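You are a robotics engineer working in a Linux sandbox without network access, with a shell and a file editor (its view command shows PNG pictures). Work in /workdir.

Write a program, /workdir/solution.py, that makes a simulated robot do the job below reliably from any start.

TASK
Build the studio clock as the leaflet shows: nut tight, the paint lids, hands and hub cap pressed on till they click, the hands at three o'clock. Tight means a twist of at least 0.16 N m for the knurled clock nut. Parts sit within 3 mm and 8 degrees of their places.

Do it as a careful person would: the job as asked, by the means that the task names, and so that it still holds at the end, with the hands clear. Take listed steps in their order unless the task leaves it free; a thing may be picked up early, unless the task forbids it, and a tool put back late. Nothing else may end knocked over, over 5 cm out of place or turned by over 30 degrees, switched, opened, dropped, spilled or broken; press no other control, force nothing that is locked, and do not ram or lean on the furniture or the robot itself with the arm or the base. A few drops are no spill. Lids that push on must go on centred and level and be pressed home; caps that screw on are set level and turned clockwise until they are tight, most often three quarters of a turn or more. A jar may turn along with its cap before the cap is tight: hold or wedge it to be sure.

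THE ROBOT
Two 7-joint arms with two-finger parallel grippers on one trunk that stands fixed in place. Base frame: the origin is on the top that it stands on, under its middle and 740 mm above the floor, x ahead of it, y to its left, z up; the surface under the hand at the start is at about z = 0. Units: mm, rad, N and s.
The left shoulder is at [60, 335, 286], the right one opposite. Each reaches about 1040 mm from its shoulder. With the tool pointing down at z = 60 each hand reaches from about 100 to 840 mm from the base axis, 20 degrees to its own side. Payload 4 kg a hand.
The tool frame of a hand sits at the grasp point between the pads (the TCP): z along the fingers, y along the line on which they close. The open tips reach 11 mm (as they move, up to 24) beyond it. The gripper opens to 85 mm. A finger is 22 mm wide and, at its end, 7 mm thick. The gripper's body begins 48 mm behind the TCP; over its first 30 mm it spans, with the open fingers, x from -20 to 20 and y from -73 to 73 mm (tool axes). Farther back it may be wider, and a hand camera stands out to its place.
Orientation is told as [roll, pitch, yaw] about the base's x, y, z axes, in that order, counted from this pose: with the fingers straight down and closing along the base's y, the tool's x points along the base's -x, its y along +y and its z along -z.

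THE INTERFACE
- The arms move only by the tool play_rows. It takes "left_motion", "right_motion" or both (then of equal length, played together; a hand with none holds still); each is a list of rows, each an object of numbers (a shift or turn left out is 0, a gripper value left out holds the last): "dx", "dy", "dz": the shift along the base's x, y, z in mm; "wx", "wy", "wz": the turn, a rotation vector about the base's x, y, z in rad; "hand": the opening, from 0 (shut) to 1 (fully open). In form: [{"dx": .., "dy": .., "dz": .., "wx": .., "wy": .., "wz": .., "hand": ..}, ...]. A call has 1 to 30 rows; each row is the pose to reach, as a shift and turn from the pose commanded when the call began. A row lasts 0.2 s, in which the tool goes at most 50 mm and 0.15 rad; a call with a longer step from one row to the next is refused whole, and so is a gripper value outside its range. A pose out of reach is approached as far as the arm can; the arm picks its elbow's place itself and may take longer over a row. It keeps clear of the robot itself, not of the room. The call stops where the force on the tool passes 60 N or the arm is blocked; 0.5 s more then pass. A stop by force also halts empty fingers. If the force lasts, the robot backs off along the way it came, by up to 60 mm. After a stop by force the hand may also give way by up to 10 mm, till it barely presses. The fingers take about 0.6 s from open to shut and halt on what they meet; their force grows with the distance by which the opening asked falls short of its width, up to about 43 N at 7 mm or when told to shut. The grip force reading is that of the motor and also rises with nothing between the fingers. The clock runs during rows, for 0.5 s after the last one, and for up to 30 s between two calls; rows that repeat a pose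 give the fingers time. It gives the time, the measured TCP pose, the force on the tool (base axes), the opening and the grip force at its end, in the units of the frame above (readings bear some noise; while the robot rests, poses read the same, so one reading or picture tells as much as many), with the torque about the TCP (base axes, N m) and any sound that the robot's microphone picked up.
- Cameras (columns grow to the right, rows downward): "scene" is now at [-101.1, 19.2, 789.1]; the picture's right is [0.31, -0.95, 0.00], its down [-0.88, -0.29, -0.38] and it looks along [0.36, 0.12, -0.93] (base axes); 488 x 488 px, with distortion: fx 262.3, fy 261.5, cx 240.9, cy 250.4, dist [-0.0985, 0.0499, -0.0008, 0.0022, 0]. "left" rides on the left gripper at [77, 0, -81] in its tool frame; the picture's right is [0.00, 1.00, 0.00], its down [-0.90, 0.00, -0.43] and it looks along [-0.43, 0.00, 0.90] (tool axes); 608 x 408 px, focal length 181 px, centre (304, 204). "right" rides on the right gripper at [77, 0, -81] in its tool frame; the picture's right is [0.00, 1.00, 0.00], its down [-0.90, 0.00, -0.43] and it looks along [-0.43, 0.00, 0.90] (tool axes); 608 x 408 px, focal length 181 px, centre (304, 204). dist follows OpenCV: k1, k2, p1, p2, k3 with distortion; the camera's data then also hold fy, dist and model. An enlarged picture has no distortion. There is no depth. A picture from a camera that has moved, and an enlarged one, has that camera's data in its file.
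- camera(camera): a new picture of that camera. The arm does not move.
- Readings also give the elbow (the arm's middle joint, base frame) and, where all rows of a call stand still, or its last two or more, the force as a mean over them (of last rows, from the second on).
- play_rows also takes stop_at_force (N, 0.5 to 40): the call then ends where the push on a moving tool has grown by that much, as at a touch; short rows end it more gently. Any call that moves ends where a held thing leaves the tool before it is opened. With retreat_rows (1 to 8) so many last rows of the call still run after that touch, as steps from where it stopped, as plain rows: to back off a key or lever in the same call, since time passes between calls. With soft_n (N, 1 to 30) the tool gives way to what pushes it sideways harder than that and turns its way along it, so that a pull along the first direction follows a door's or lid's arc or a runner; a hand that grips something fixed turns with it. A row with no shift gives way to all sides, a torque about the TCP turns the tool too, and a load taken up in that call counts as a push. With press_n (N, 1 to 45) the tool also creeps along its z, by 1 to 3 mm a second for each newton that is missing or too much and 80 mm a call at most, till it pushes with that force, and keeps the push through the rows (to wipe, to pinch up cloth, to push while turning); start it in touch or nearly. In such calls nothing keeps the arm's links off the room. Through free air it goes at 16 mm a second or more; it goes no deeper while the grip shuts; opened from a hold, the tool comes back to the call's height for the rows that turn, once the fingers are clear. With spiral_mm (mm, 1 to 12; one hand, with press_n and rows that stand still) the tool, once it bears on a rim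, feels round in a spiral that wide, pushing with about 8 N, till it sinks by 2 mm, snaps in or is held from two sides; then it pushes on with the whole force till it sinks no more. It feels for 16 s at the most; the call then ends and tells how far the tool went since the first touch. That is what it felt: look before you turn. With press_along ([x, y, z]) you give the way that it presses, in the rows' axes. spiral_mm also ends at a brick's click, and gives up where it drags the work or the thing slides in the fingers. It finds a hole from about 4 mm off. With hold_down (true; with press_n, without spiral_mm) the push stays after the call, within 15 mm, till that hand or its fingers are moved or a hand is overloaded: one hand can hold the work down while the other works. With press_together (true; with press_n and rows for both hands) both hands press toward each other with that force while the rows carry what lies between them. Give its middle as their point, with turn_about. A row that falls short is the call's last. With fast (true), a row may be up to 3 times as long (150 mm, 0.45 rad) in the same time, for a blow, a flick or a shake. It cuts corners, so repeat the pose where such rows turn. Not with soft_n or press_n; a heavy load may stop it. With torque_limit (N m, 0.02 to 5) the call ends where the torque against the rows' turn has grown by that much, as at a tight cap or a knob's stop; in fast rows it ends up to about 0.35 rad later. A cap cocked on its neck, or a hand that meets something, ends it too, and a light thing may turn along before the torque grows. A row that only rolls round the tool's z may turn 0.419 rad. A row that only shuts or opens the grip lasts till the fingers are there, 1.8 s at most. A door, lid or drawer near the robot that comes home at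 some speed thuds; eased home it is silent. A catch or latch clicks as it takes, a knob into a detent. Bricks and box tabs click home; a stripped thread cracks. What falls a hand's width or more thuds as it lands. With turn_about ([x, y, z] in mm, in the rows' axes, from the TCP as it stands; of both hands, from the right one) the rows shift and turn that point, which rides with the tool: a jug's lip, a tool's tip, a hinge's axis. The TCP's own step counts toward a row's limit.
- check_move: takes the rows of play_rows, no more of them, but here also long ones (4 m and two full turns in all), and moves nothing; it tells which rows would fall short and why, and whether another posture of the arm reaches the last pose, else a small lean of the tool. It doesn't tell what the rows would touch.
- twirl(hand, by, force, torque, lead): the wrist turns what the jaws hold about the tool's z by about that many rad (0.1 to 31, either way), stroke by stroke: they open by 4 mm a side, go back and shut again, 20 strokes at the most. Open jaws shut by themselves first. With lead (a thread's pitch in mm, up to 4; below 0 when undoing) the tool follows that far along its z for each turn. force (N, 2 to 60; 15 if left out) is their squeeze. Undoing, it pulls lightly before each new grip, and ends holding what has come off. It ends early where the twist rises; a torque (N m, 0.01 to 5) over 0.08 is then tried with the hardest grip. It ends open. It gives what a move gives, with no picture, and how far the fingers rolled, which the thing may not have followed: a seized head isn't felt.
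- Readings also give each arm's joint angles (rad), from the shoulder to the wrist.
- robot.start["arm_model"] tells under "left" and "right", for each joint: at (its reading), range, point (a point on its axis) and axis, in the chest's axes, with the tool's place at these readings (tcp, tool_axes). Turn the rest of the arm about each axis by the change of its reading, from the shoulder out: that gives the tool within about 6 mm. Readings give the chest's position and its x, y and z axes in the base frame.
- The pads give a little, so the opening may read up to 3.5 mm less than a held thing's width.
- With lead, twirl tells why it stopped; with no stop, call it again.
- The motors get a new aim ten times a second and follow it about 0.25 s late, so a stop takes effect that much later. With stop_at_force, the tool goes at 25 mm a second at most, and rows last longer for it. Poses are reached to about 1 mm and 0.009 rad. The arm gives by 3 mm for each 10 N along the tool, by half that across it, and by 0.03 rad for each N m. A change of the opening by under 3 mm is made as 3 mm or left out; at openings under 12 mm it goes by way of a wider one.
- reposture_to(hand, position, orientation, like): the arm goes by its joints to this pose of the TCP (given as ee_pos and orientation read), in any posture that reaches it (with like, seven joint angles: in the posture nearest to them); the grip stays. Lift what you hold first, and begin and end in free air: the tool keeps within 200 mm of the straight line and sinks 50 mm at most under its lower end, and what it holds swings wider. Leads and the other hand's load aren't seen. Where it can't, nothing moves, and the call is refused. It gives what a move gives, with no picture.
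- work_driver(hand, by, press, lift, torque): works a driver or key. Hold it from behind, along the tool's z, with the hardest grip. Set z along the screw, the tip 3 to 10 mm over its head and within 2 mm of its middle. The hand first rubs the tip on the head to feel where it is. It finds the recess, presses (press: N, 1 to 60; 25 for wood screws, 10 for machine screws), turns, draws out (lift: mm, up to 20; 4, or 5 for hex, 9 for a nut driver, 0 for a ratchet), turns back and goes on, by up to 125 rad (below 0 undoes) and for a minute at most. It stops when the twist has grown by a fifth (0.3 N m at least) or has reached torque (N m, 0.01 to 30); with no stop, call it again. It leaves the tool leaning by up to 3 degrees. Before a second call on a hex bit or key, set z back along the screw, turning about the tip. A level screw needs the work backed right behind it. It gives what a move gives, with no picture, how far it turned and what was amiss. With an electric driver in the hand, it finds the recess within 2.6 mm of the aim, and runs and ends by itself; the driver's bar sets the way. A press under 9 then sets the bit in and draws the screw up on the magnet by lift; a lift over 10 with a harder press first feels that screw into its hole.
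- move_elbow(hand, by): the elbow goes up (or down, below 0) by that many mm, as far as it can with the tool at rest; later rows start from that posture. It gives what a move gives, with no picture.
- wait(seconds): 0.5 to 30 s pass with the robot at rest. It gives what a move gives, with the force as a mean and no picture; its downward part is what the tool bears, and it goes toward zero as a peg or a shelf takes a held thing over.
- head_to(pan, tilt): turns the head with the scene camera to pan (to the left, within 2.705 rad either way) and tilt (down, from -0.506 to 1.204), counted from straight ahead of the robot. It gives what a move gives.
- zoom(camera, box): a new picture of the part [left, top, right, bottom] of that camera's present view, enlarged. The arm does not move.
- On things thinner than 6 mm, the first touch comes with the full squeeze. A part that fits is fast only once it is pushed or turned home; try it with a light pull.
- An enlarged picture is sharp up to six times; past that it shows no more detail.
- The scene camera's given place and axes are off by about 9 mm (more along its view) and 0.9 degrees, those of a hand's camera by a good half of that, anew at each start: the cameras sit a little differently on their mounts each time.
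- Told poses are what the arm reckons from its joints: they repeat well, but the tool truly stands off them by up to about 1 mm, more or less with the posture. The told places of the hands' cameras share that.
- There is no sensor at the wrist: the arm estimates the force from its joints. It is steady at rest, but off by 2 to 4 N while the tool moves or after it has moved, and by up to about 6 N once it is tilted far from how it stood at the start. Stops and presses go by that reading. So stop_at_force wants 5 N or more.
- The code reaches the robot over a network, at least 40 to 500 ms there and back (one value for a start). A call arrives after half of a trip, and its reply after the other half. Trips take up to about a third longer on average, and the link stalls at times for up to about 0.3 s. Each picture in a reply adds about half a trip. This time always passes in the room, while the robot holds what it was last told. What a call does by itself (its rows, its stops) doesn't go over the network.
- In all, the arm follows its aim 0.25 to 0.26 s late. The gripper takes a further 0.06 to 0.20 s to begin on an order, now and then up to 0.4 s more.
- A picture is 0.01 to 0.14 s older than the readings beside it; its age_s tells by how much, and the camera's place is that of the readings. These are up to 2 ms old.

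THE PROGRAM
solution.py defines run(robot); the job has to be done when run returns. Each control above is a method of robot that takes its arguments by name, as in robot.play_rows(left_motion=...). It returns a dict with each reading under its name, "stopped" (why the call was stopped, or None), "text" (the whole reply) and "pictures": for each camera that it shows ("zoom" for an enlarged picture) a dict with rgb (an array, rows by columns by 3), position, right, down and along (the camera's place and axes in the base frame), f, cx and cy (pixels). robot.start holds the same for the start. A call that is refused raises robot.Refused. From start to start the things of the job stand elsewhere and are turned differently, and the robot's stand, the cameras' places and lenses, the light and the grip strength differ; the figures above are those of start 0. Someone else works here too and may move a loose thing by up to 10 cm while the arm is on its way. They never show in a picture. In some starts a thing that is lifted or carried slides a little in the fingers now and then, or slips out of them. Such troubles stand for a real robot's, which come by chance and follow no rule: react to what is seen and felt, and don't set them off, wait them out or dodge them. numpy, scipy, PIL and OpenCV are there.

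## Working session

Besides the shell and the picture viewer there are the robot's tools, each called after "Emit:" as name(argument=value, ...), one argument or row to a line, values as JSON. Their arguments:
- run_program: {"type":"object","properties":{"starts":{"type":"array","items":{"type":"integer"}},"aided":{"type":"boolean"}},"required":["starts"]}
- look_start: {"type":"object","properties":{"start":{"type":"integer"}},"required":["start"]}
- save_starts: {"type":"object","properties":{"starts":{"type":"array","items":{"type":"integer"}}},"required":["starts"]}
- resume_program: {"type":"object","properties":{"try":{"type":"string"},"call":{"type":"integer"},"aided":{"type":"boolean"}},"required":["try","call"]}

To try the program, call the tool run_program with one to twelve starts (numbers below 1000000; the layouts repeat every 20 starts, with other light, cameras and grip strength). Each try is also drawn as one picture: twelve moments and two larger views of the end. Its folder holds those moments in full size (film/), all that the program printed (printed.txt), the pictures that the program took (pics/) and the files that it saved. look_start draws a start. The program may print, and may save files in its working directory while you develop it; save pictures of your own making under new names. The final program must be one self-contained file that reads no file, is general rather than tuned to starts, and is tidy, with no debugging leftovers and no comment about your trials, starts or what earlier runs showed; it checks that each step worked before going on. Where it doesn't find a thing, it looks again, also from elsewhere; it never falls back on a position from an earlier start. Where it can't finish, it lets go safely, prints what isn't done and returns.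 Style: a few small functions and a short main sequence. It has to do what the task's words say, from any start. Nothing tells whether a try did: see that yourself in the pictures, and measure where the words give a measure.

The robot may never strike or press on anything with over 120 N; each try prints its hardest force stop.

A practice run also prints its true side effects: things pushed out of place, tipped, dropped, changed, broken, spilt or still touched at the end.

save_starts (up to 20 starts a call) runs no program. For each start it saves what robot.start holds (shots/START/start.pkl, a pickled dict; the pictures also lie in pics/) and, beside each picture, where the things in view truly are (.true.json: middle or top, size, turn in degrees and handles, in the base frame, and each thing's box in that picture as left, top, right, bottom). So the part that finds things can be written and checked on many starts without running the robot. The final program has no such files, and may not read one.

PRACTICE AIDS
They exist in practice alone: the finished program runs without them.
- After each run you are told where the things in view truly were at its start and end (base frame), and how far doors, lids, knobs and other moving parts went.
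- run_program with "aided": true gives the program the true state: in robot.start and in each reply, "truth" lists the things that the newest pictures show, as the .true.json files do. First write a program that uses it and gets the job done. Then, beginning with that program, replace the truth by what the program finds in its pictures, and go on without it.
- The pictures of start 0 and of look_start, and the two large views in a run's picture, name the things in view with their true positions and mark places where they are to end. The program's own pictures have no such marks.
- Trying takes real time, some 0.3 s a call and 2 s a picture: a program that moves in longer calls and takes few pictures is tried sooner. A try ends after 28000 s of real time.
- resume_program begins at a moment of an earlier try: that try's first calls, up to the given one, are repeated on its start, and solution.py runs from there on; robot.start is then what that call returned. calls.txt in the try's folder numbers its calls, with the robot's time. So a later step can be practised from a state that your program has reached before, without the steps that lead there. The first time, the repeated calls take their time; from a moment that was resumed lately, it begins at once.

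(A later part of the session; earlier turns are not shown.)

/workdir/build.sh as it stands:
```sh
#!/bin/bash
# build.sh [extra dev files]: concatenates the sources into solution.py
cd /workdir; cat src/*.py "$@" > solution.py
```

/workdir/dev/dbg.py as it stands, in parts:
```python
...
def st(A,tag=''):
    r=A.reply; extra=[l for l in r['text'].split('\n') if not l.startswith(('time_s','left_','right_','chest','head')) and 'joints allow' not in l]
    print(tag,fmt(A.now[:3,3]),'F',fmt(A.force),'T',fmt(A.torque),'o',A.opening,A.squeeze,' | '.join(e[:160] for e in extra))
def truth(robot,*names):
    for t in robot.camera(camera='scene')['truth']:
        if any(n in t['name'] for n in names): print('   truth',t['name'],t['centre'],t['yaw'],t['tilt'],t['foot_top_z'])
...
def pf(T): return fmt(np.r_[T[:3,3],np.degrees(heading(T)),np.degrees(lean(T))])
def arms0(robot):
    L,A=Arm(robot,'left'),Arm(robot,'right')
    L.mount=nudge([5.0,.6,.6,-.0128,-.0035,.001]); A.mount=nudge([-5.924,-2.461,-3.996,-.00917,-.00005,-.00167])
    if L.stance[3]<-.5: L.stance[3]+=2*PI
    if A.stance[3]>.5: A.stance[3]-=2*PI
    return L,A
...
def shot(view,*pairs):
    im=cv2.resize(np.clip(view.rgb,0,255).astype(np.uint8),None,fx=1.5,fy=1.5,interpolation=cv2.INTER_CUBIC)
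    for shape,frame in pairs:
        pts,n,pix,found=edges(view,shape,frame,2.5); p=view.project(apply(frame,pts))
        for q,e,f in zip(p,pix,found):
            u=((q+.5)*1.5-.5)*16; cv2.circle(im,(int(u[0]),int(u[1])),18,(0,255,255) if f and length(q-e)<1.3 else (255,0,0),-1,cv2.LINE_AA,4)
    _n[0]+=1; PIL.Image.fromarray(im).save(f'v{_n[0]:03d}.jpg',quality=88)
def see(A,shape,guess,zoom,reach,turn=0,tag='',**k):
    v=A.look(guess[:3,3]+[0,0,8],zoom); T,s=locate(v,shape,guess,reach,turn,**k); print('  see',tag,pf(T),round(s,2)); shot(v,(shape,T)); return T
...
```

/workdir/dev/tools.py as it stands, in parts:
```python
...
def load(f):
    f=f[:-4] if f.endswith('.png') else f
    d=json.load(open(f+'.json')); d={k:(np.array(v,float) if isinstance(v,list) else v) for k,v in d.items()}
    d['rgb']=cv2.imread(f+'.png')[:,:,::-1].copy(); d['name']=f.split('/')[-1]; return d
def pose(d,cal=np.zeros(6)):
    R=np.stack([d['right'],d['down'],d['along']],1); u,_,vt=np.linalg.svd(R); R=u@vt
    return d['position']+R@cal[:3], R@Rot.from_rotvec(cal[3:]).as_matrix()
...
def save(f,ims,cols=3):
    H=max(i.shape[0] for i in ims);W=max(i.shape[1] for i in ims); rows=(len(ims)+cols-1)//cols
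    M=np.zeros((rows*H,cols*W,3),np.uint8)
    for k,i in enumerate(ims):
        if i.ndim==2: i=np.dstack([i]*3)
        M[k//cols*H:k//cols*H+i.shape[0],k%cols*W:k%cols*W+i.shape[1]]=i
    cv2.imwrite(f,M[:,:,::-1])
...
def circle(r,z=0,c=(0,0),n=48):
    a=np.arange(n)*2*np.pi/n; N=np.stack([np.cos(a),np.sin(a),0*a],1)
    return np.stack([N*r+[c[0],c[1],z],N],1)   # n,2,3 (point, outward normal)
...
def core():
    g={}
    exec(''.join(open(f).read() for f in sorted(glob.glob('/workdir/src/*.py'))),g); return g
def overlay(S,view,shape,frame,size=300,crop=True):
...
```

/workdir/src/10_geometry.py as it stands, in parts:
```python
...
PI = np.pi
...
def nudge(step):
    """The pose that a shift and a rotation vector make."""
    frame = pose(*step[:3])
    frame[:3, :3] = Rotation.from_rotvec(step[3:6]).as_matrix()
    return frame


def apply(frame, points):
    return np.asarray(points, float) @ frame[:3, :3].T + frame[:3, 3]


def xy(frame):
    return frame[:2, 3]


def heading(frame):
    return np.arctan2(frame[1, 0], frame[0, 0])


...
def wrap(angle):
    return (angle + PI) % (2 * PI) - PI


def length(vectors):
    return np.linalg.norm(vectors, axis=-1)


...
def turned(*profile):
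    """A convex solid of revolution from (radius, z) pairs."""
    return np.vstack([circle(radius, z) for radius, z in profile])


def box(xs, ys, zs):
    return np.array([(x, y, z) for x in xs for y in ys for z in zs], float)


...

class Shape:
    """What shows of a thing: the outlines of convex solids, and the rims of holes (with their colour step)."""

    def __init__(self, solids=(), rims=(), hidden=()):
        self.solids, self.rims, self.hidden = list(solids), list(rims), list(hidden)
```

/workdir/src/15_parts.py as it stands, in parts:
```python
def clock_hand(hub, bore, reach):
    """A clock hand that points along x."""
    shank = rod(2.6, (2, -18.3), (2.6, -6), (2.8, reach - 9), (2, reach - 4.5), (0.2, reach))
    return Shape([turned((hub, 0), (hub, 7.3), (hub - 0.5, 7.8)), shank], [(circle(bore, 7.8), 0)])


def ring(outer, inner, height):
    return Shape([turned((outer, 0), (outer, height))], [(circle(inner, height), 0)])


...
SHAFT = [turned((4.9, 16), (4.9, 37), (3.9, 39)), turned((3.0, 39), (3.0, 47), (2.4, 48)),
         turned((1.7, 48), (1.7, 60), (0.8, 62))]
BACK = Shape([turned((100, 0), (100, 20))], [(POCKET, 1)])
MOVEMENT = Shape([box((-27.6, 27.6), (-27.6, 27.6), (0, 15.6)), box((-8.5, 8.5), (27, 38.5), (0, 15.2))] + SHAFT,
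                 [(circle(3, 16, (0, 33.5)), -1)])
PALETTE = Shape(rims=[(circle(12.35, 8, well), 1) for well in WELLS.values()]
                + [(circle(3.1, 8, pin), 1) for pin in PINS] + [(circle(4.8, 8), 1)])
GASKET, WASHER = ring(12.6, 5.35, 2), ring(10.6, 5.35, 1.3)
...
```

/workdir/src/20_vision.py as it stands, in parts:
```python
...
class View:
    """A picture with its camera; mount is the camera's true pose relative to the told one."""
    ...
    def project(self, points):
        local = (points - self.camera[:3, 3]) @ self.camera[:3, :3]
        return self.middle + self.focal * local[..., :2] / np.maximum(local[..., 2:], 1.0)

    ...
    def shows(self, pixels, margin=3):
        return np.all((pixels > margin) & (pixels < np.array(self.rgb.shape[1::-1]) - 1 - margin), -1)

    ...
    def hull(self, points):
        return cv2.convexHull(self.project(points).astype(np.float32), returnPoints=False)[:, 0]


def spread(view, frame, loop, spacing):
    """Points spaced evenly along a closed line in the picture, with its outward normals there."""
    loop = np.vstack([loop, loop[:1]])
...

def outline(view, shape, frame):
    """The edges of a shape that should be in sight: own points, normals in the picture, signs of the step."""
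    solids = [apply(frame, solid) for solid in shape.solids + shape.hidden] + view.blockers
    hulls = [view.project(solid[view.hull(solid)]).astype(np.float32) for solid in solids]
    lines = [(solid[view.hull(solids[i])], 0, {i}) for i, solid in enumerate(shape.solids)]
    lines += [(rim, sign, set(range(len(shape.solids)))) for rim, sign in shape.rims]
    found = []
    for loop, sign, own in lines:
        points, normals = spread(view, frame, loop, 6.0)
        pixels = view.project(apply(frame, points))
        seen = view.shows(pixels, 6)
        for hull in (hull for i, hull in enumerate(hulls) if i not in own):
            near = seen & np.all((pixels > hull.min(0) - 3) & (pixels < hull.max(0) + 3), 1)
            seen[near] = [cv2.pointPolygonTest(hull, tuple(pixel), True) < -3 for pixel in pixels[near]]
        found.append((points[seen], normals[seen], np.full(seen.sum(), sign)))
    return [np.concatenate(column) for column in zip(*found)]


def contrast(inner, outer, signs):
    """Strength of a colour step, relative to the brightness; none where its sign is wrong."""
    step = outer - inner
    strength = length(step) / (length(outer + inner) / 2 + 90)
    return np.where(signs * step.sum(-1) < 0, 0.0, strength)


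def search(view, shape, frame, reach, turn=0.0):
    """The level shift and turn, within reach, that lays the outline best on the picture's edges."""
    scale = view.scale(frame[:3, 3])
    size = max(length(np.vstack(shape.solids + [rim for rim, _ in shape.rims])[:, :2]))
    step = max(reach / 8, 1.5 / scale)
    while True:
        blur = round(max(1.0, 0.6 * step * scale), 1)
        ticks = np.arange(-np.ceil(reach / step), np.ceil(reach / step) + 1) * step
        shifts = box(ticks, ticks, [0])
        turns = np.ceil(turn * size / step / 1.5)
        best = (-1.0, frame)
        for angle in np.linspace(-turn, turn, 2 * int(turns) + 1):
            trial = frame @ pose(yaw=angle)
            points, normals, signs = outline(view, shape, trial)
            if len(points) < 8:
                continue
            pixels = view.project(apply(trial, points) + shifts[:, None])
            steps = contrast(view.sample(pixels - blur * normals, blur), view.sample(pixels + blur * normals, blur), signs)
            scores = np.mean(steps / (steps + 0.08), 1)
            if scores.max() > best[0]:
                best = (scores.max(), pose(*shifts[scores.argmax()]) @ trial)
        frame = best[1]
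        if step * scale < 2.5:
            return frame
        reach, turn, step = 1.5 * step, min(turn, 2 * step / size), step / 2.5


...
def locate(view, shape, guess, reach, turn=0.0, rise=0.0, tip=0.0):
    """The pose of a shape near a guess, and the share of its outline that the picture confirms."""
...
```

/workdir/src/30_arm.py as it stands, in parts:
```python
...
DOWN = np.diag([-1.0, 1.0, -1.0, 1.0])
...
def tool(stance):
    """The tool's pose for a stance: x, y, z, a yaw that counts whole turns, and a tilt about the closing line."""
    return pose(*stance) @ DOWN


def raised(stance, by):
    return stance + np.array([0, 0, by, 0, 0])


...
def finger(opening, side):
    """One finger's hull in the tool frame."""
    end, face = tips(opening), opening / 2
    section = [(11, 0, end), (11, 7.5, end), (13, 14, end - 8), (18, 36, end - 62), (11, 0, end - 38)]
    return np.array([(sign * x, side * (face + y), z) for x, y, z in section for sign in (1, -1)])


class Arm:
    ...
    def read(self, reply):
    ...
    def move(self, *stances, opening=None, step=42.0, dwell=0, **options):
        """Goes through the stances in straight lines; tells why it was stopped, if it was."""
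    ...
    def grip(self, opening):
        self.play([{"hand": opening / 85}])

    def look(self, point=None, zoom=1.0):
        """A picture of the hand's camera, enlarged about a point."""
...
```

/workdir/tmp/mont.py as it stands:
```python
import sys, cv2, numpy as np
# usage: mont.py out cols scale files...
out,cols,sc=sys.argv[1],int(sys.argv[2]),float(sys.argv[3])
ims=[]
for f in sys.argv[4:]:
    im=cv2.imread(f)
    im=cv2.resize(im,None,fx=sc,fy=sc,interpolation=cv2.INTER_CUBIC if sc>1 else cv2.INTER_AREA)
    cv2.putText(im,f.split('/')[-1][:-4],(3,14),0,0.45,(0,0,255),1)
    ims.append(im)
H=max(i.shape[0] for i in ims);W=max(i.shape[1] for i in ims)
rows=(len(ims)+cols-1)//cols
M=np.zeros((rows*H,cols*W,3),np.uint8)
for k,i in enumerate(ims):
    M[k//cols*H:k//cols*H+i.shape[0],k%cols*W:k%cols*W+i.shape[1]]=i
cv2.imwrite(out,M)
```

View /workdir/tmp/a.png

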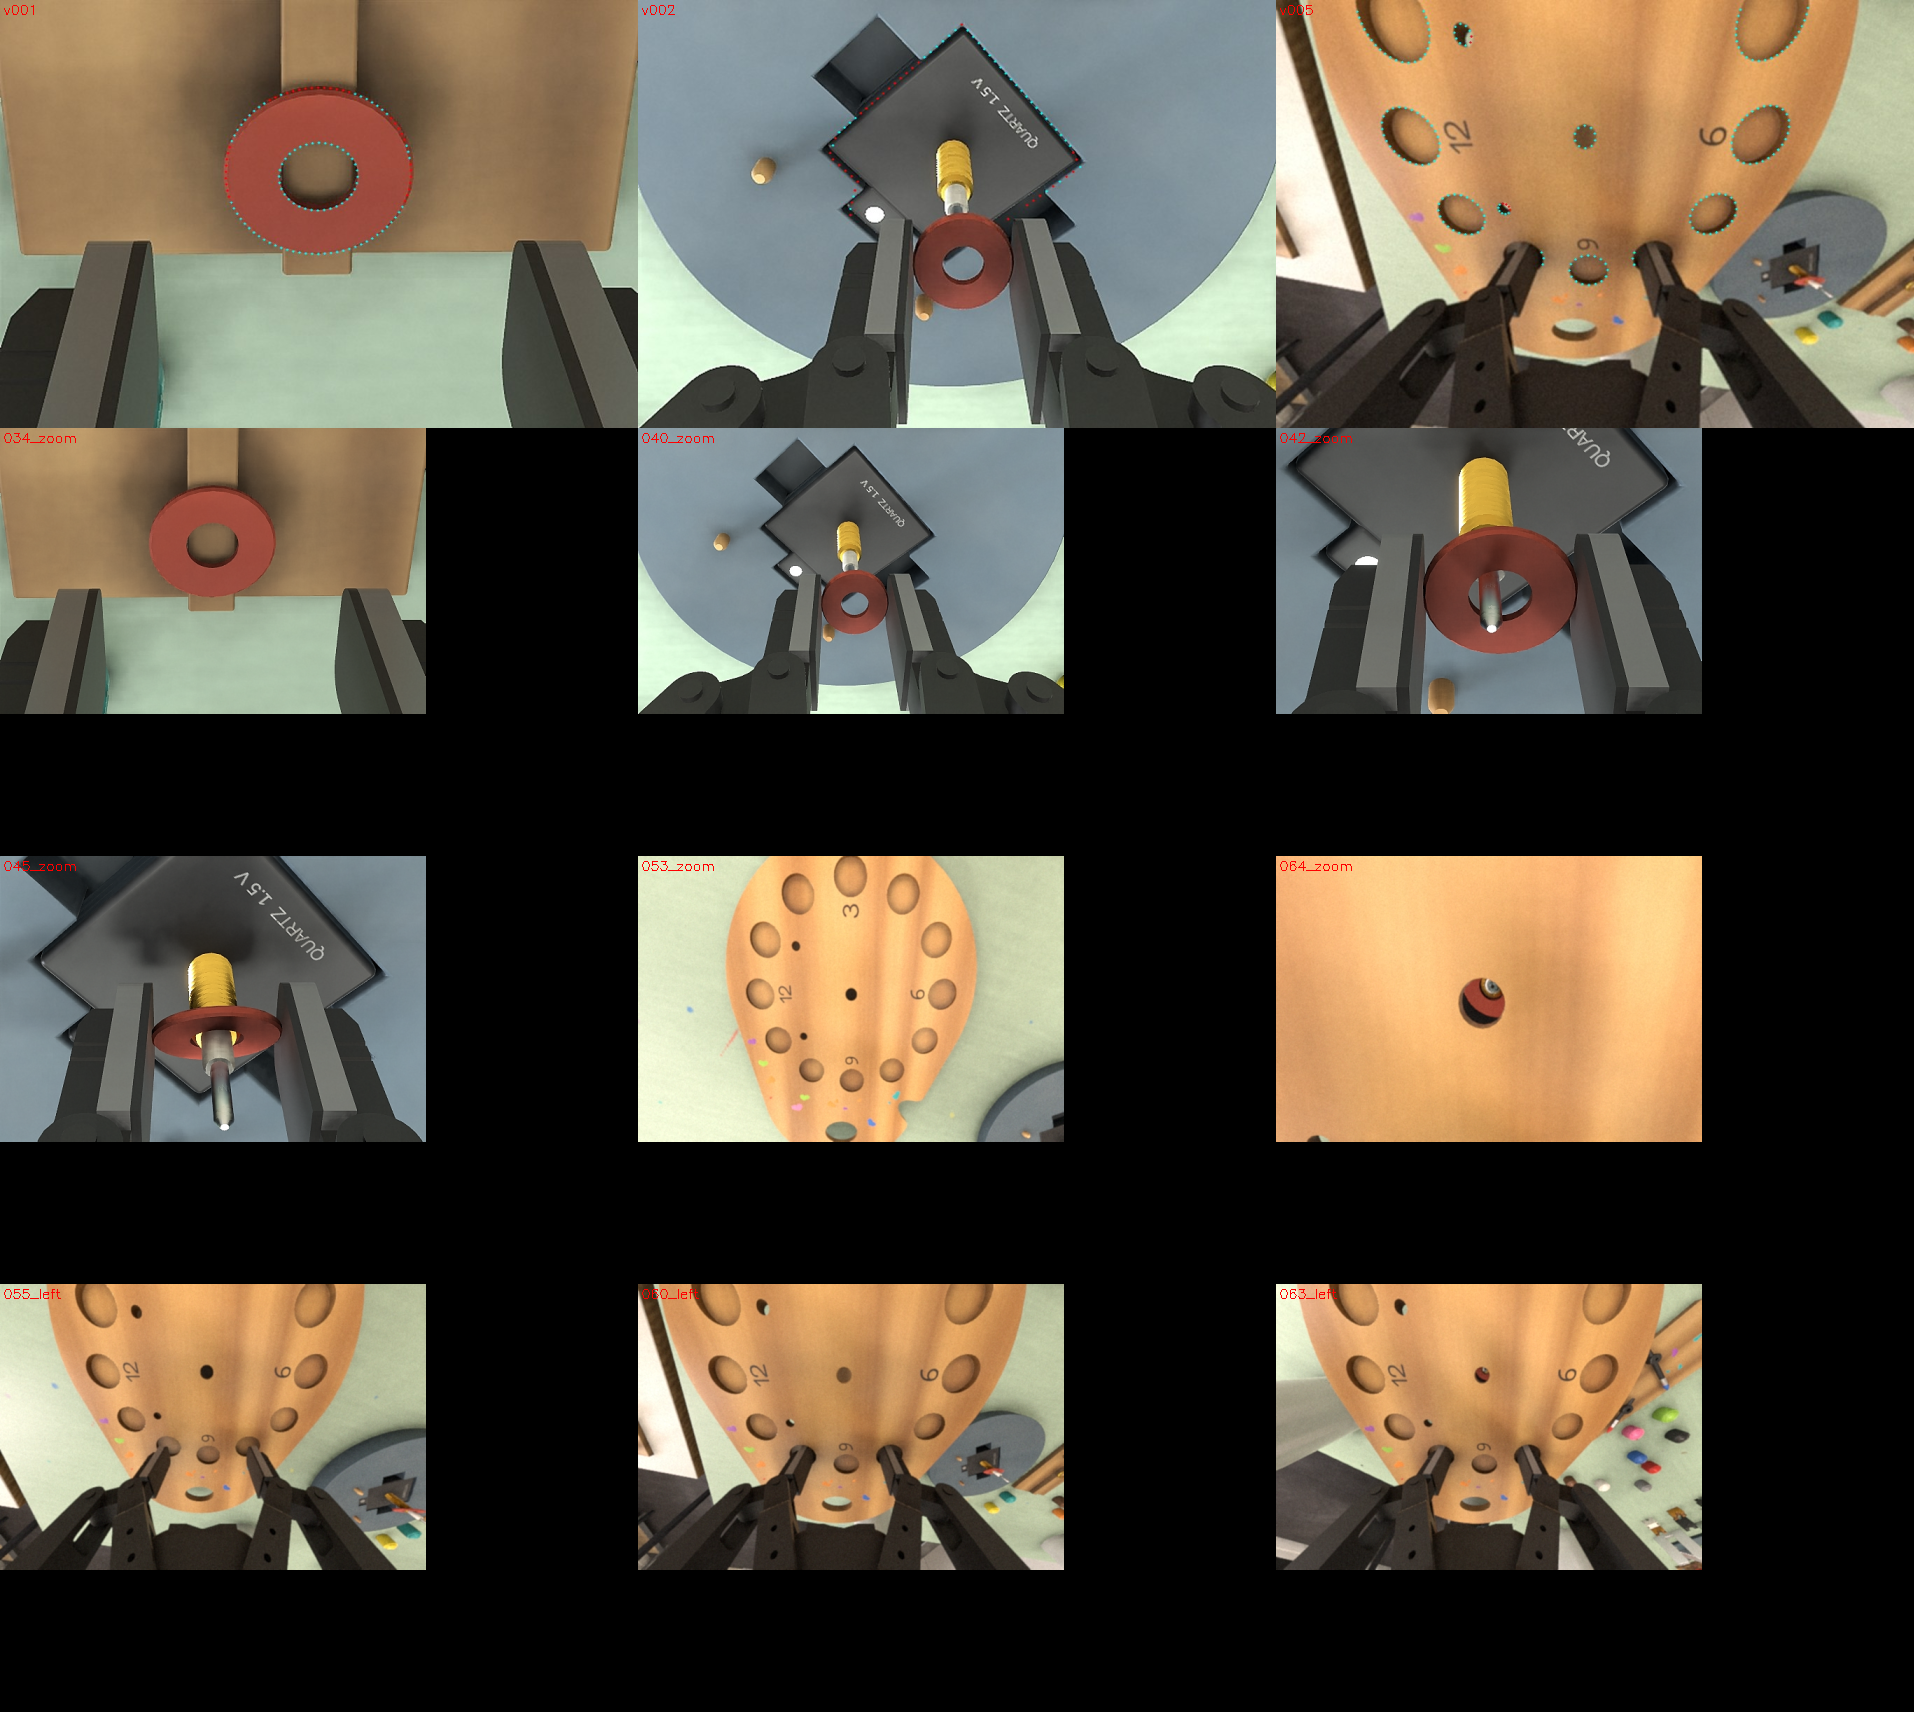

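```bash
cd /workdir; python3 - <<'E'
s=open('src/20_vision.py').read()
s=s.replace("lines = [(solid[view.hull(solids[i])], 0, {i}) for i, solid in enumerate(shape.solids)]","lines = [(solid[view.hull(solids[i])], 0, set(range(i + 1))) for i, solid in enumerate(shape.solids)]")
open('src/20_vision.py','w').write(s)
E
cat > tmp/t7.py <<'E'
import sys,time; sys.path.insert(0,'dev')
from tools import *
S=core(); globals().update({k:v for k,v in S.items()})
np.set_printoptions(precision=2,suppress=True,linewidth=170)
cR=nudge([-5.924,-2.461,-3.996,-.00917,-.00005,-.00167]); cL=nudge([5.0,.6,.6,-.0128,-.0035,.001])
ims=[]
for f,c,now,o in [('034_zoom',cR,tool(np.array([240,-10,68,-PI,0])),40.5),('040_zoom',cR,tool(np.array([269,181,92,-PI,0])),26.),('060_left',cL,tool(np.array([283.8,459,130,.298+PI,0])),66)]:
    v=View(load('runs/015_start0/pics/'+f),c); im=v.rgb.astype(np.uint8).copy()
    for side in (1,-1):
        P=apply(now,finger(o,side)); cv2.polylines(im,[v.project(P[v.hull(P)]).astype(np.int32)],True,(255,255,0))
    ims.append(im)
save('tmp/a.png',ims,3)
E
python3 tmp/t7.py; cat runs/015_start0/pics/040_zoom.json
```

```text
{"position": [345.4, 180.8, 172.9], "right": [-0.0047, -1.0, 0.003], "down": [-0.9017, 0.0057, 0.4323], "along": [-0.4324, -0.0007, -0.9017], "f": 541.8, "cx": 283.3, "cy": 135.0, "age_s": 0.017}
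```

View /workdir/tmp/a.png

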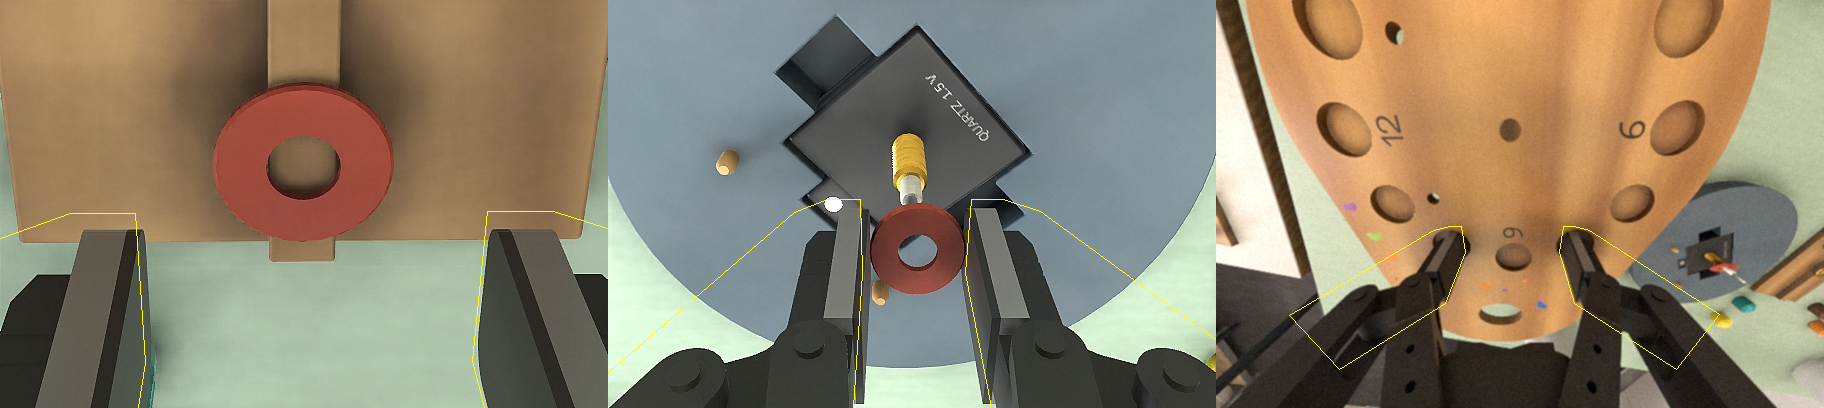

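```bash
cd /workdir; python3 - <<'E'
s=open('src/20_vision.py').read()
i=s.index("def outline"); j=s.index("def contrast")
s=s[:i]+'''def inside(pixels, hull, margin):
    """Which pixels lie within a hull that is widened by the margin."""
    result = np.all((pixels > hull.min(0) - margin) & (pixels < hull.max(0) + margin), 1)
    result[result] = [cv2.pointPolygonTest(hull, tuple(pixel), True) > -margin for pixel in pixels[result]]
    return result


def outline(view, shape, frame):
    """The edges of a shape that should be in sight: own points, normals in the picture, signs of the step."""
    solids = [apply(frame, solid) for solid in shape.solids]
    hulls = [view.contour(solid) for solid in solids]
    lines = [(solid[view.hull(solids[i])], 0, hulls[i + 1:], None) for i, solid in enumerate(shape.solids)]
    lines += [(rim, sign, [], None) for rim, sign in shape.rims]
    lines += [(ends[i], 0, [], view.contour(apply(frame, ends[1 - i]))) for ends in shape.bores for i in (0, 1)]
    blockers = [view.contour(solid) for solid in view.blockers + [apply(frame, solid) for solid in shape.hidden]]
    found = []
    for loop, sign, covers, window in lines:
        points, normals = spread(view, frame, loop, 6.0)
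        pixels = view.project(apply(frame, points))
        seen = view.shows(pixels, 6) & (window is None or inside(pixels, window, 0.3))
        for hull in covers + blockers:
            seen &= ~inside(pixels, hull, 3)
        found.append((points[seen], normals[seen], np.full(seen.sum(), sign)))
    return [np.concatenate(column) for column in zip(*found)]


'''+s[j:]
s=s.replace('''returnPoints=False)[:, 0]
''','''returnPoints=False)[:, 0]

    def contour(self, points):
        return cv2.convexHull(self.project(points).astype(np.float32))[:, 0]
''')
s=s.replace("size = max(length(np.vstack(shape.solids + [rim for rim, _ in shape.rims])[:, :2]))\n","size = shape.size\n")
open('src/20_vision.py','w').write(s)
s=open('src/15_parts.py').read()
i=s.index("class Shape"); j=s.index("def clock_hand")
s=s[:i]+'''class Shape:
    """What shows of a thing: convex solids (later ones in front), rims (with the sign of their step in
    brightness), the two ends of bores that one sees through, and solids that only hide."""

    def __init__(self, solids=(), rims=(), bores=(), hidden=()):
        self.solids, self.rims, self.bores, self.hidden = list(solids), list(rims), list(bores), list(hidden)
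        self.points = np.vstack(self.solids + [rim for rim, _ in self.rims])
        self.size = max(length(self.points[:, :2]))


'''+s[j:]
s=s.replace("Shape([turned((outer, 0), (outer, height))], [(circle(inner, height), 0)])","Shape([turned((outer, 0), (outer, height))], bores=[(circle(inner, 0), circle(inner, height))])")
s=s.replace("Shape([turned((hub, 0), (hub, 7.3), (hub - 0.5, 7.8)), shank]","Shape([shank, turned((hub, 0), (hub, 7.3), (hub - 0.5, 7.8))]")
s=s.replace("MOVEMENT = Shape([box((-27.6, 27.6), (-27.6, 27.6), (0, 15.6)), box((-8.5, 8.5), (27, 38.5), (0, 15.2))] + SHAFT,","MOVEMENT = Shape([box((-8.5, 8.5), (27, 38.5), (0, 15.2)), box((-27.6, 27.6), (-27.6, 27.6), (0, 15.6))] + SHAFT,")
open('src/15_parts.py','w').write(s)
E
cat > tmp/t8.py <<'E'
import sys,time; sys.path.insert(0,'dev')
from tools import *
S=core(); globals().update({k:v for k,v in S.items()})
np.set_printoptions(precision=2,suppress=True,linewidth=170)
cR=nudge([-5.924,-2.461,-3.996,-.00917,-.00005,-.00167]); cL=nudge([5.0,.6,.6,-.0128,-.0035,.001])
ims=[]
v=View(load('runs/015_start0/pics/034_zoom'),cR); T,s=locate(v,GASKET,pose(240,-10,16),5); print(T[:3,3],s); ims.append(overlay(S,v,GASKET,T,400))
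v=View(load('runs/015_start0/pics/040_zoom'),cR); now=tool(np.array([269,181,92,-PI,0])); v.blockers=[apply(now,finger(26,s)) for s in (1,-1)]
H,s=locate(v,GASKET,pose(269,181,72.5),3); print(H[:3,3],s,v.told[:3,3]); ims.append(overlay(S,v,GASKET,H,400))
v.blockers.append(apply(H,GASKET.solids[0])); SH=Shape(SHAFT)
T,s=locate(v,SH,pose(269,181,4),4); print(T[:3,3],s); ims.append(overlay(S,v,SH,T,400))
T,s=locate(v,BACK,pose(269,181,0,.72),4,.1); print(T[:3,3],s); ims.append(overlay(S,v,BACK,T,400))
for f in ('007','011','014'):
    v=View(load(f'runs/006_start0/pics/{f}_zoom'),cR); T,s=locate(v,MOVEMENT,pose(461,-240,0,-2.8),8,.3); T2,s2=locate(v,SH,T,2); print(T[:3,3],s,T2[:3,3],s2); ims.append(overlay(S,v,SH,T2,400))
ims.append(overlay(S,v,MOVEMENT,T,400))
save('tmp/a.png',ims,4)
E
python3 tmp/t8.py
```

```text
Traceback (most recent call last):
  File "<stdin>", line 39, in <module>
ValueError: substring not found
Traceback (most recent call last):
  File "/workdir/tmp/t8.py", line 7, in <module>
    v=View(load('runs/015_start0/pics/034_zoom'),cR); T,s=locate(v,GASKET,pose(240,-10,16),5); print(T[:3,3],s); ims.append(overlay(S,v,GASKET,T,400))
                                                          ~~~~~~^^^^^^^^^^^^^^^^^^^^^^^^^^^^^
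  File "<string>", line 270, in locate
  File "<string>", line 208, in search
AttributeError: 'Shape' object has no attribute 'size'
```

View /workdir/tmp/a.png

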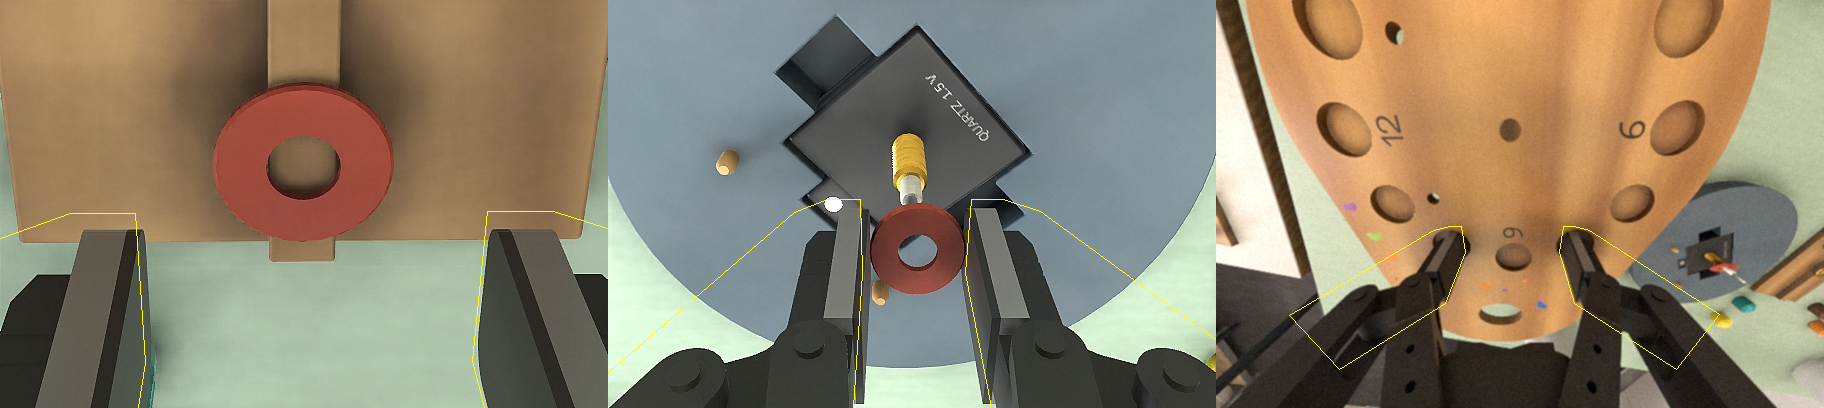

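```bash
cd /workdir; grep -n "class Shape\|def clock_hand\|def ring" src/*; python3 - <<'E'
s=open('src/10_geometry.py').read()
i=s.index("class Shape")
s=s[:i]+'''class Shape:
    """What shows of a thing: convex solids (later ones in front), rims (with the sign of their step in
    brightness), the two ends of bores that one sees through, and solids that only hide."""

    def __init__(self, solids=(), rims=(), bores=(), hidden=()):
        self.solids, self.rims, self.bores, self.hidden = list(solids), list(rims), list(bores), list(hidden)
        self.points = np.vstack(self.solids + [rim for rim, _ in self.rims])
        self.size = max(length(self.points[:, :2]))


'''
open('src/10_geometry.py','w').write(s)
s=open('src/15_parts.py').read()
s=s.replace("Shape([turned((outer, 0), (outer, height))], [(circle(inner, height), 0)])","Shape([turned((outer, 0), (outer, height))], bores=[(circle(inner, 0), circle(inner, height))])")
s=s.replace("Shape([turned((hub, 0), (hub, 7.3), (hub - 0.5, 7.8)), shank]","Shape([shank, turned((hub, 0), (hub, 7.3), (hub - 0.5, 7.8))]")
s=s.replace("MOVEMENT = Shape([box((-27.6, 27.6), (-27.6, 27.6), (0, 15.6)), box((-8.5, 8.5), (27, 38.5), (0, 15.2))] + SHAFT,","MOVEMENT = Shape([box((-8.5, 8.5), (27, 38.5), (0, 15.2)), box((-27.6, 27.6), (-27.6, 27.6), (0, 15.6))] + SHAFT,")
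open('src/15_parts.py','w').write(s)
E
python3 tmp/t8.py
```

```text
src/10_geometry.py:79:class Shape:
src/15_parts.py:1:def clock_hand(hub, bore, reach):
src/15_parts.py:7:def ring(outer, inner, height):
[239.97 -10.02  16.  ] 0.7049180327868853
[269.34 181.32  72.5 ] 0.4576271186440678 [345.4 180.8 172.9]
[268.96 181.4    4.  ] 0.7777777777777778
[268.54 181.44   0.  ] 0.8888888888888888
[ 463.16 -244.28    0.  ] 0.7875 [ 462.79 -244.91    0.  ] 0.5121951219512195
[ 462.95 -243.76    0.  ] 0.8451612903225807 [ 463.27 -243.91    0.  ] 0.85
[ 462.9  -243.16    0.  ] 0.6609195402298851 [ 463.4  -243.53    0.  ] 0.8541666666666666
```

View /workdir/tmp/a.png

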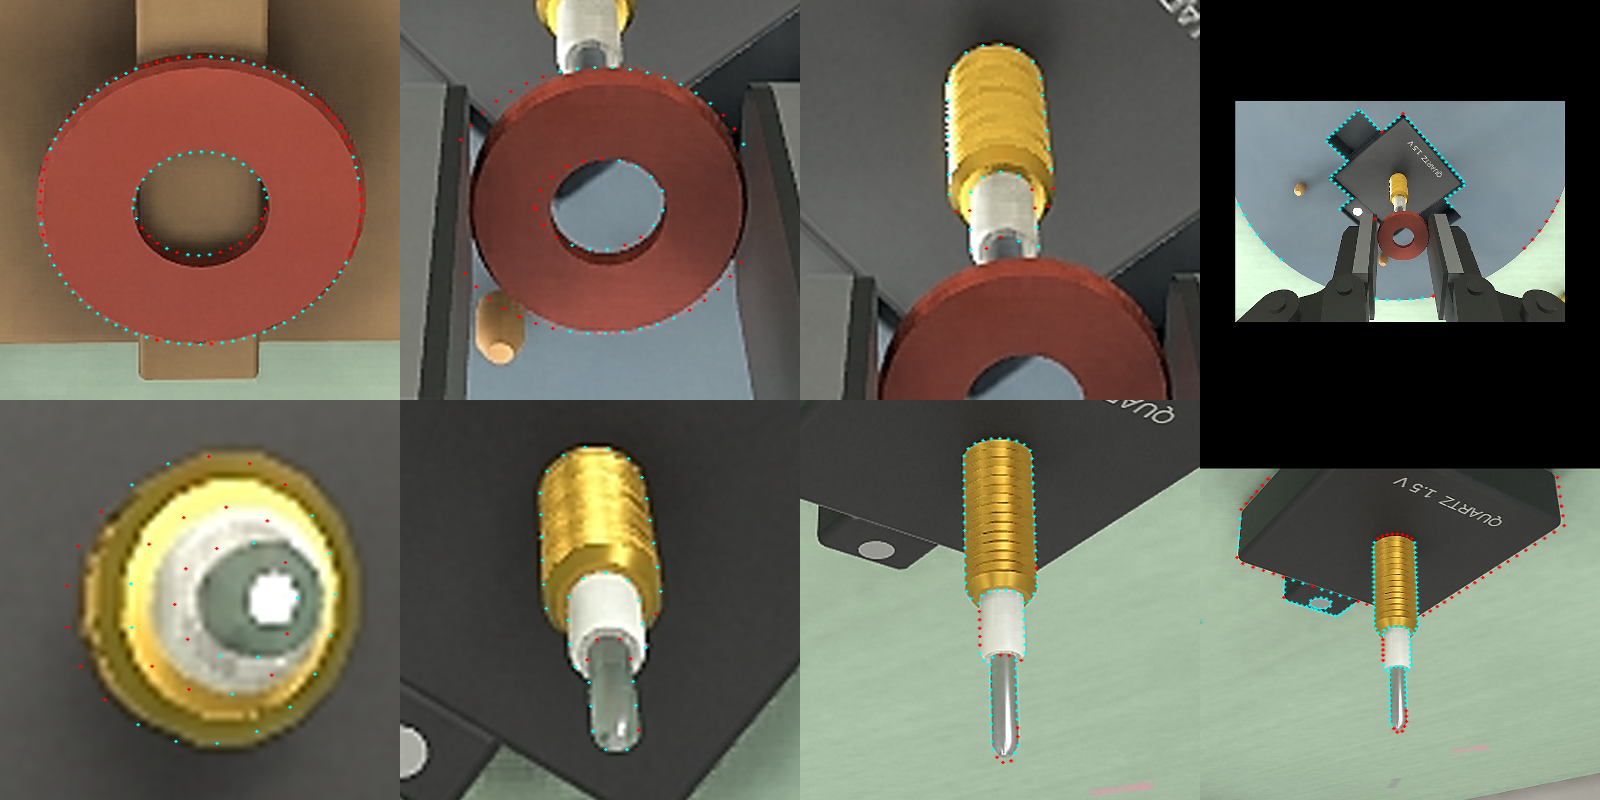

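```bash
cd /workdir; cat >> dev/dbg.py <<'E'
SH=Shape(SHAFT)
def inhand(A,T):
    h=np.linalg.inv(A.now)@T; h[1,3]=0; return h
def over(A,hold,p,z,y):
    g=p[:2]-(tool(S(0,0,0,y))@hold)[:2,3]; return S(*g,z,y)
E
cat > dev/e10.py <<'E'
def run(robot):
    L,A=arms0(robot); y=-PI
    A.move(S(240,-10,130,y),S(240,-10,68,y),opening=40,dwell=2)
    G=see(A,GASKET,pose(240,-10,16),6,6,tag='gasket')
    A.move(S(*xy(G),35.5,y),dwell=3,step=15); st(A,'down'); A.grip(22); st(A,'grip')
    hold=inhand(A,G)
    A.move(S(*xy(G),130,y),S(269,181,130,y),S(269,181,92,y),dwell=3)
    v=A.look(np.array([269,181,45.]),4); H=A.now@hold
    v.blockers.append(apply(H,GASKET.solids[0]))
    M,s=locate(v,SH,pose(269,181,4,np.radians(41)),5); print('mov',pf(M),s); shot(v,(SH,M))
    A.move(over(A,hold,xy(M),68,y),step=10,dwell=2); st(A,'pin'); v=A.look(np.array([269,181,50.]),6)
    print(A.move(over(A,hold,xy(M),45,y),step=3,stop_at_force=8)); st(A,'low'); A.look(np.array([269,181,30.]),5); truth(robot,'gasket')
    A.grip(36); A.move(raised(A.stance,100)); truth(robot,'gasket','movement','back')
    A.move(S(350,-100,250,-1.5))
    P=pose(350.4,479,30,.298); y=.298+PI
    g=apply(P,[-69.3,0,0])
    L.move(S(*g[:2],200,y),opening=73,dwell=2)
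    P=see(L,PALETTE,P,2,8,.1,'palette',rise=3)
    g=apply(P,[-69.3,0,0]); y=heading(P)+PI
    L.move(S(*g[:2],62,y),dwell=2); P=see(L,PALETTE,P,1,2,.02,'palette',rise=3)
    L.move(S(*g[:2],49.5,y),step=3,stop_at_force=8,dwell=2); st(L,'in'); L.grip(0); st(L,'grip'); hold=np.linalg.inv(L.now)@P
    L.move(S(*g[:2],130,y),dwell=2); P=see(L,PALETTE,L.now@hold,1,3,.03,'held',rise=3,tip=.05); print(pf(L.now@hold))
    hold=np.linalg.inv(L.now)@P
    T=M@pose(z=70)@np.linalg.inv(hold); y2=y+wrap(heading(T@DOWN)-y)
    L.move(S(*xy(T),130,y2),S(*xy(T),92,y2),dwell=3); st(L,'over'); L.look(M[:3,3]+[0,0,60],6)
    for z in (70,60,52,46,38):
        print(L.move(S(*xy(T),z,y2),step=3,stop_at_force=10,dwell=2)); st(L,'pal'); L.look(M[:3,3]+[0,0,40],4)
    truth(robot,'palette','gasket','back','movement')
E
./build.sh dev/dbg.py dev/e10.py
```

```text
(no output)
```

Emit:
resume_program(
  try="010_start0",
  call=23,
  aided=true,
)

```text
start 0: the program ran to its end; ended at 94 s after 36 calls; force stops 0; side effects: clock palette is still touched; picture: runs/016_start0/film.png
truly, at the start (base frame, mm): clock back middle [269.0, 181.0, 15.0], turned 96.0 degrees; clock movement middle [465.0, -249.0, 31.0], turned -164.0 degrees; rubber gasket middle [240.0, -10.0, 17.0], turned -90.0 degrees; wooden palette middle [317.0, 469.0, 34.0], turned 17.0 degrees; brass washer middle [290.0, -10.0, 17.0], turned -90.0 degrees; knurled clock nut middle [331.0, 14.0, 13.0], turned 11.0 degrees; yellow paint lid middle [146.0, 33.0, 11.0], turned -41.0 degrees; orange paint lid middle [179.0, -164.0, 11.0], turned 160.0 degrees; red paint lid middle [356.0, -208.0, 11.0], turned 40.0 degrees; pink paint lid middle [365.0, -90.0, 11.0], turned -104.0 degrees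; purple paint lid middle [206.0, -248.0, 11.0], turned -165.0 degrees; blue paint lid middle [347.0, -157.0, 11.0], turned -76.0 degrees; teal paint lid middle [191.0, 27.0, 11.0], turned -101.0 degrees; green paint lid middle [416.0, -96.0, 11.0], turned -118.0 degrees; brown paint lid middle [217.0, -116.0, 11.0], turned -62.0 degrees; black paint lid middle [417.0, -161.0, 11.0], turned -83.0 degrees
truly, at the end (base frame, mm): clock back middle [269.0, 181.0, 15.0], turned 42.0 degrees; clock movement middle [266.0, 186.0, 35.0], turned 41.0 degrees; rubber gasket middle [270.0, 182.0, 36.0], turned -90.0 degrees; wooden palette middle [242.0, 158.0, 35.0], turned 41.0 degrees; brass washer middle [290.0, -10.0, 17.0], turned -90.0 degrees; knurled clock nut middle [331.0, 14.0, 13.0], turned 11.0 degrees; yellow paint lid middle [146.0, 33.0, 11.0], turned -41.0 degrees; orange paint lid middle [179.0, -164.0, 11.0], turned 160.0 degrees; red paint lid middle [356.0, -208.0, 11.0], turned 40.0 degrees; pink paint lid middle [365.0, -90.0, 11.0], turned -104.0 degrees; purple paint lid middle [206.0, -248.0, 11.0], turned -165.0 degrees; blue paint lid middle [347.0, -157.0, 11.0], turned -76.0 degrees; teal paint lid middle [191.0, 27.0, 11.0], turned -101.0 degrees; green paint lid middle [416.0, -96.0, 11.0], turned -118.0 degrees; brown paint lid middle [217.0, -116.0, 11.0], turned -62.0 degrees; black paint lid middle [417.0, -161.0, 11.0], turned -83.0 degrees
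gasket [239.98  -9.99  16.     0.     0.  ] 0.69
down [239.8 -10.2  35.1] F [-0.2 -0.4  1.7] T [ 0.01 -0.11  0.08] o 40.5 0.0 
grip [239.8 -10.1  35.5] F [ 0.  -0.6  1.6] T [ 0.02 -0.09  0.12] o 25.2 2.0 stopped in row 1 (right hand): the held thing left the tool; the commanded pose is now the measured one
mov [268.93 181.27   4.    41.     0.  ] 0.8125
pin [268.8 180.8  68.2] F [ 0.6 -0.2  2.9] T [0.08 0.12 0.03] o 26.5 18.1 
stopped in row 7 (right hand): the force on the tool changed by as much as was asked; the commanded pose now lies on the row's line, as far along as the tool got
low [268.9 181.9  58.9] F [ 0.7 -0.9  0.8] T [0.15 0.1  0.04] o 26.9 21.5 stopped in row 7 (right hand): the force on the tool changed by as much as was asked; the commanded pose now lies on the row's line, as far along as the tool go
   truth rubber gasket [269.0, 182.0, 41.0] -90.0 0 [40.0, 42.0]
   truth clock back [269.0, 181.0, 15.0] 42.0 0 [0.0, 30.0]
   truth clock movement [266.0, 185.0, 35.0] 42.0 0 [4.0, 66.0]
   truth rubber gasket [269.0, 181.0, 39.0] -90.0 1 [38.0, 41.0]
  see palette [350.06 479.    29.38  17.03   0.  ] 1.0
  see palette [350.67 479.19  29.3   17.03   0.  ] 1.0
in [283.6 459.7  49.4] F [-0.1 -1.3  1. ] T [ 0.1  -0.03  0.15] o 73.1 0.2 
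grip [284.1 459.4  50.1] F [-0.3 -0.9  5.9] T [-0.79 -0.4   0.02] o 66.0 41.8 
  see held [349.67 479.08 109.37  17.25   0.3 ] 0.98
[350.35 478.64 109.16  17.03   0.16]
over [216.3 136.4  91.9] F [-0.7 -1.1 -2.1] T [ 0.07 -0.04  0.02] o 66.3 41.8 
None
pal [216.3 136.1  69.8] F [-0.3  0.  -2.7] T [-0.11 -0.06  0.04] o 66.0 41.9 
None
pal [216.5 136.3  62.3] F [-1.9 -1.3  3.6] T [ 0.1  -0.16  0.16] o 66.0 41.1 
None
pal [216.9 135.9  52.1] F [-3.4 -1.9  3.6] T [ 0.14 -0.69  0.07] o 66.3 41.7 
None
pal [217.1 135.9  48.4] F [-2.4  0.5 10.8] T [ 0.12 -0.22  0.18] o 66.0 40.8 
stopped in row 2 (left hand): the force on the tool changed by as much as was asked; the commanded pose now lies on the row's line, as far along as the tool got
pal [216.9 136.2  48.1] F [-1.5  0.2 -2.1] T [-0.11 -0.32  0.07] o 66.0 39.9 stopped in row 2 (left hand): the force on the tool changed by as much as was asked; the commanded pose now lies on the row's line, as far along as the tool got
   truth clock back [269.0, 181.0, 15.0] 42.0 0 [0.0, 30.0]
   truth clock movement [266.0, 186.0, 35.0] 41.0 0 [4.0, 66.0]
   truth rubber gasket [270.0, 182.0, 36.0] -90.0 8 [32.0, 40.0]
   truth wooden palette [242.0, 158.0, 35.0] 41.0 8 [9.0, 61.0]
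```

```bash
cd /workdir; ls runs/016_start0/pics | grep png | tr '\n' ' '; cat runs/016_start0/calls.txt | tail -38 | tr '\n' ';'; python3 tmp/mont.py tmp/a.png 3 1 runs/016_start0/pics/0{42,45,53,64,66,68}_zoom.png
```

```text
032_scene.png 034_zoom.png 040_zoom.png 042_zoom.png 045_zoom.png 046_scene.png 049_scene.png 053_zoom.png 055_left.png 060_left.png 063_zoom.png 065_zoom.png 068_zoom.png 070_zoom.png 072_zoom.png 075_zoom.png 076_scene.png 22 37.0 s camera;23 37.9 s camera;24 41.1 s play_rows;25 41.4 s zoom;26 43.6 s play_rows;27 45.7 s play_rows;28 48.9 s play_rows;29 49.3 s zoom;30 51.3 s play_rows;31 51.6 s zoom;32 54.0 s play_rows;33 54.3 s zoom;34 54.8 s camera;35 56.2 s play_rows;36 57.7 s play_rows;37 58.0 s camera;38 61.6 s play_rows;39 67.8 s play_rows;40 68.1 s zoom;41 70.5 s play_rows;42 70.9 s camera;43 73.4 s play_rows;44 75.1 s play_rows;45 76.8 s play_rows;46 77.1 s camera;47 80.9 s play_rows;48 81.2 s zoom;49 84.2 s play_rows;50 84.5 s zoom;51 86.7 s play_rows;52 87.0 s zoom;53 89.0 s play_rows;54 89.3 s zoom;55 91.3 s play_rows;56 91.6 s zoom;57 93.1 s play_rows;58 93.4 s zoom;59 93.9 s camera;[ WARN:0@0.030] global loadsave.cpp:275 findDecoder imread_('runs/016_start0/pics/064_zoom.png'): can't open/read file: check file path/integrity
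Traceback (most recent call last):
  File "/workdir/tmp/mont.py", line 7, in <module>
    im=cv2.resize(im,None,fx=sc,fy=sc,interpolation=cv2.INTER_CUBIC if sc>1 else cv2.INTER_AREA)
cv2.error: OpenCV(4.12.0) /io/opencv/modules/imgproc/src/resize.cpp:4208: error: (-215:Assertion failed) !ssize.empty() in function 'resize'
```

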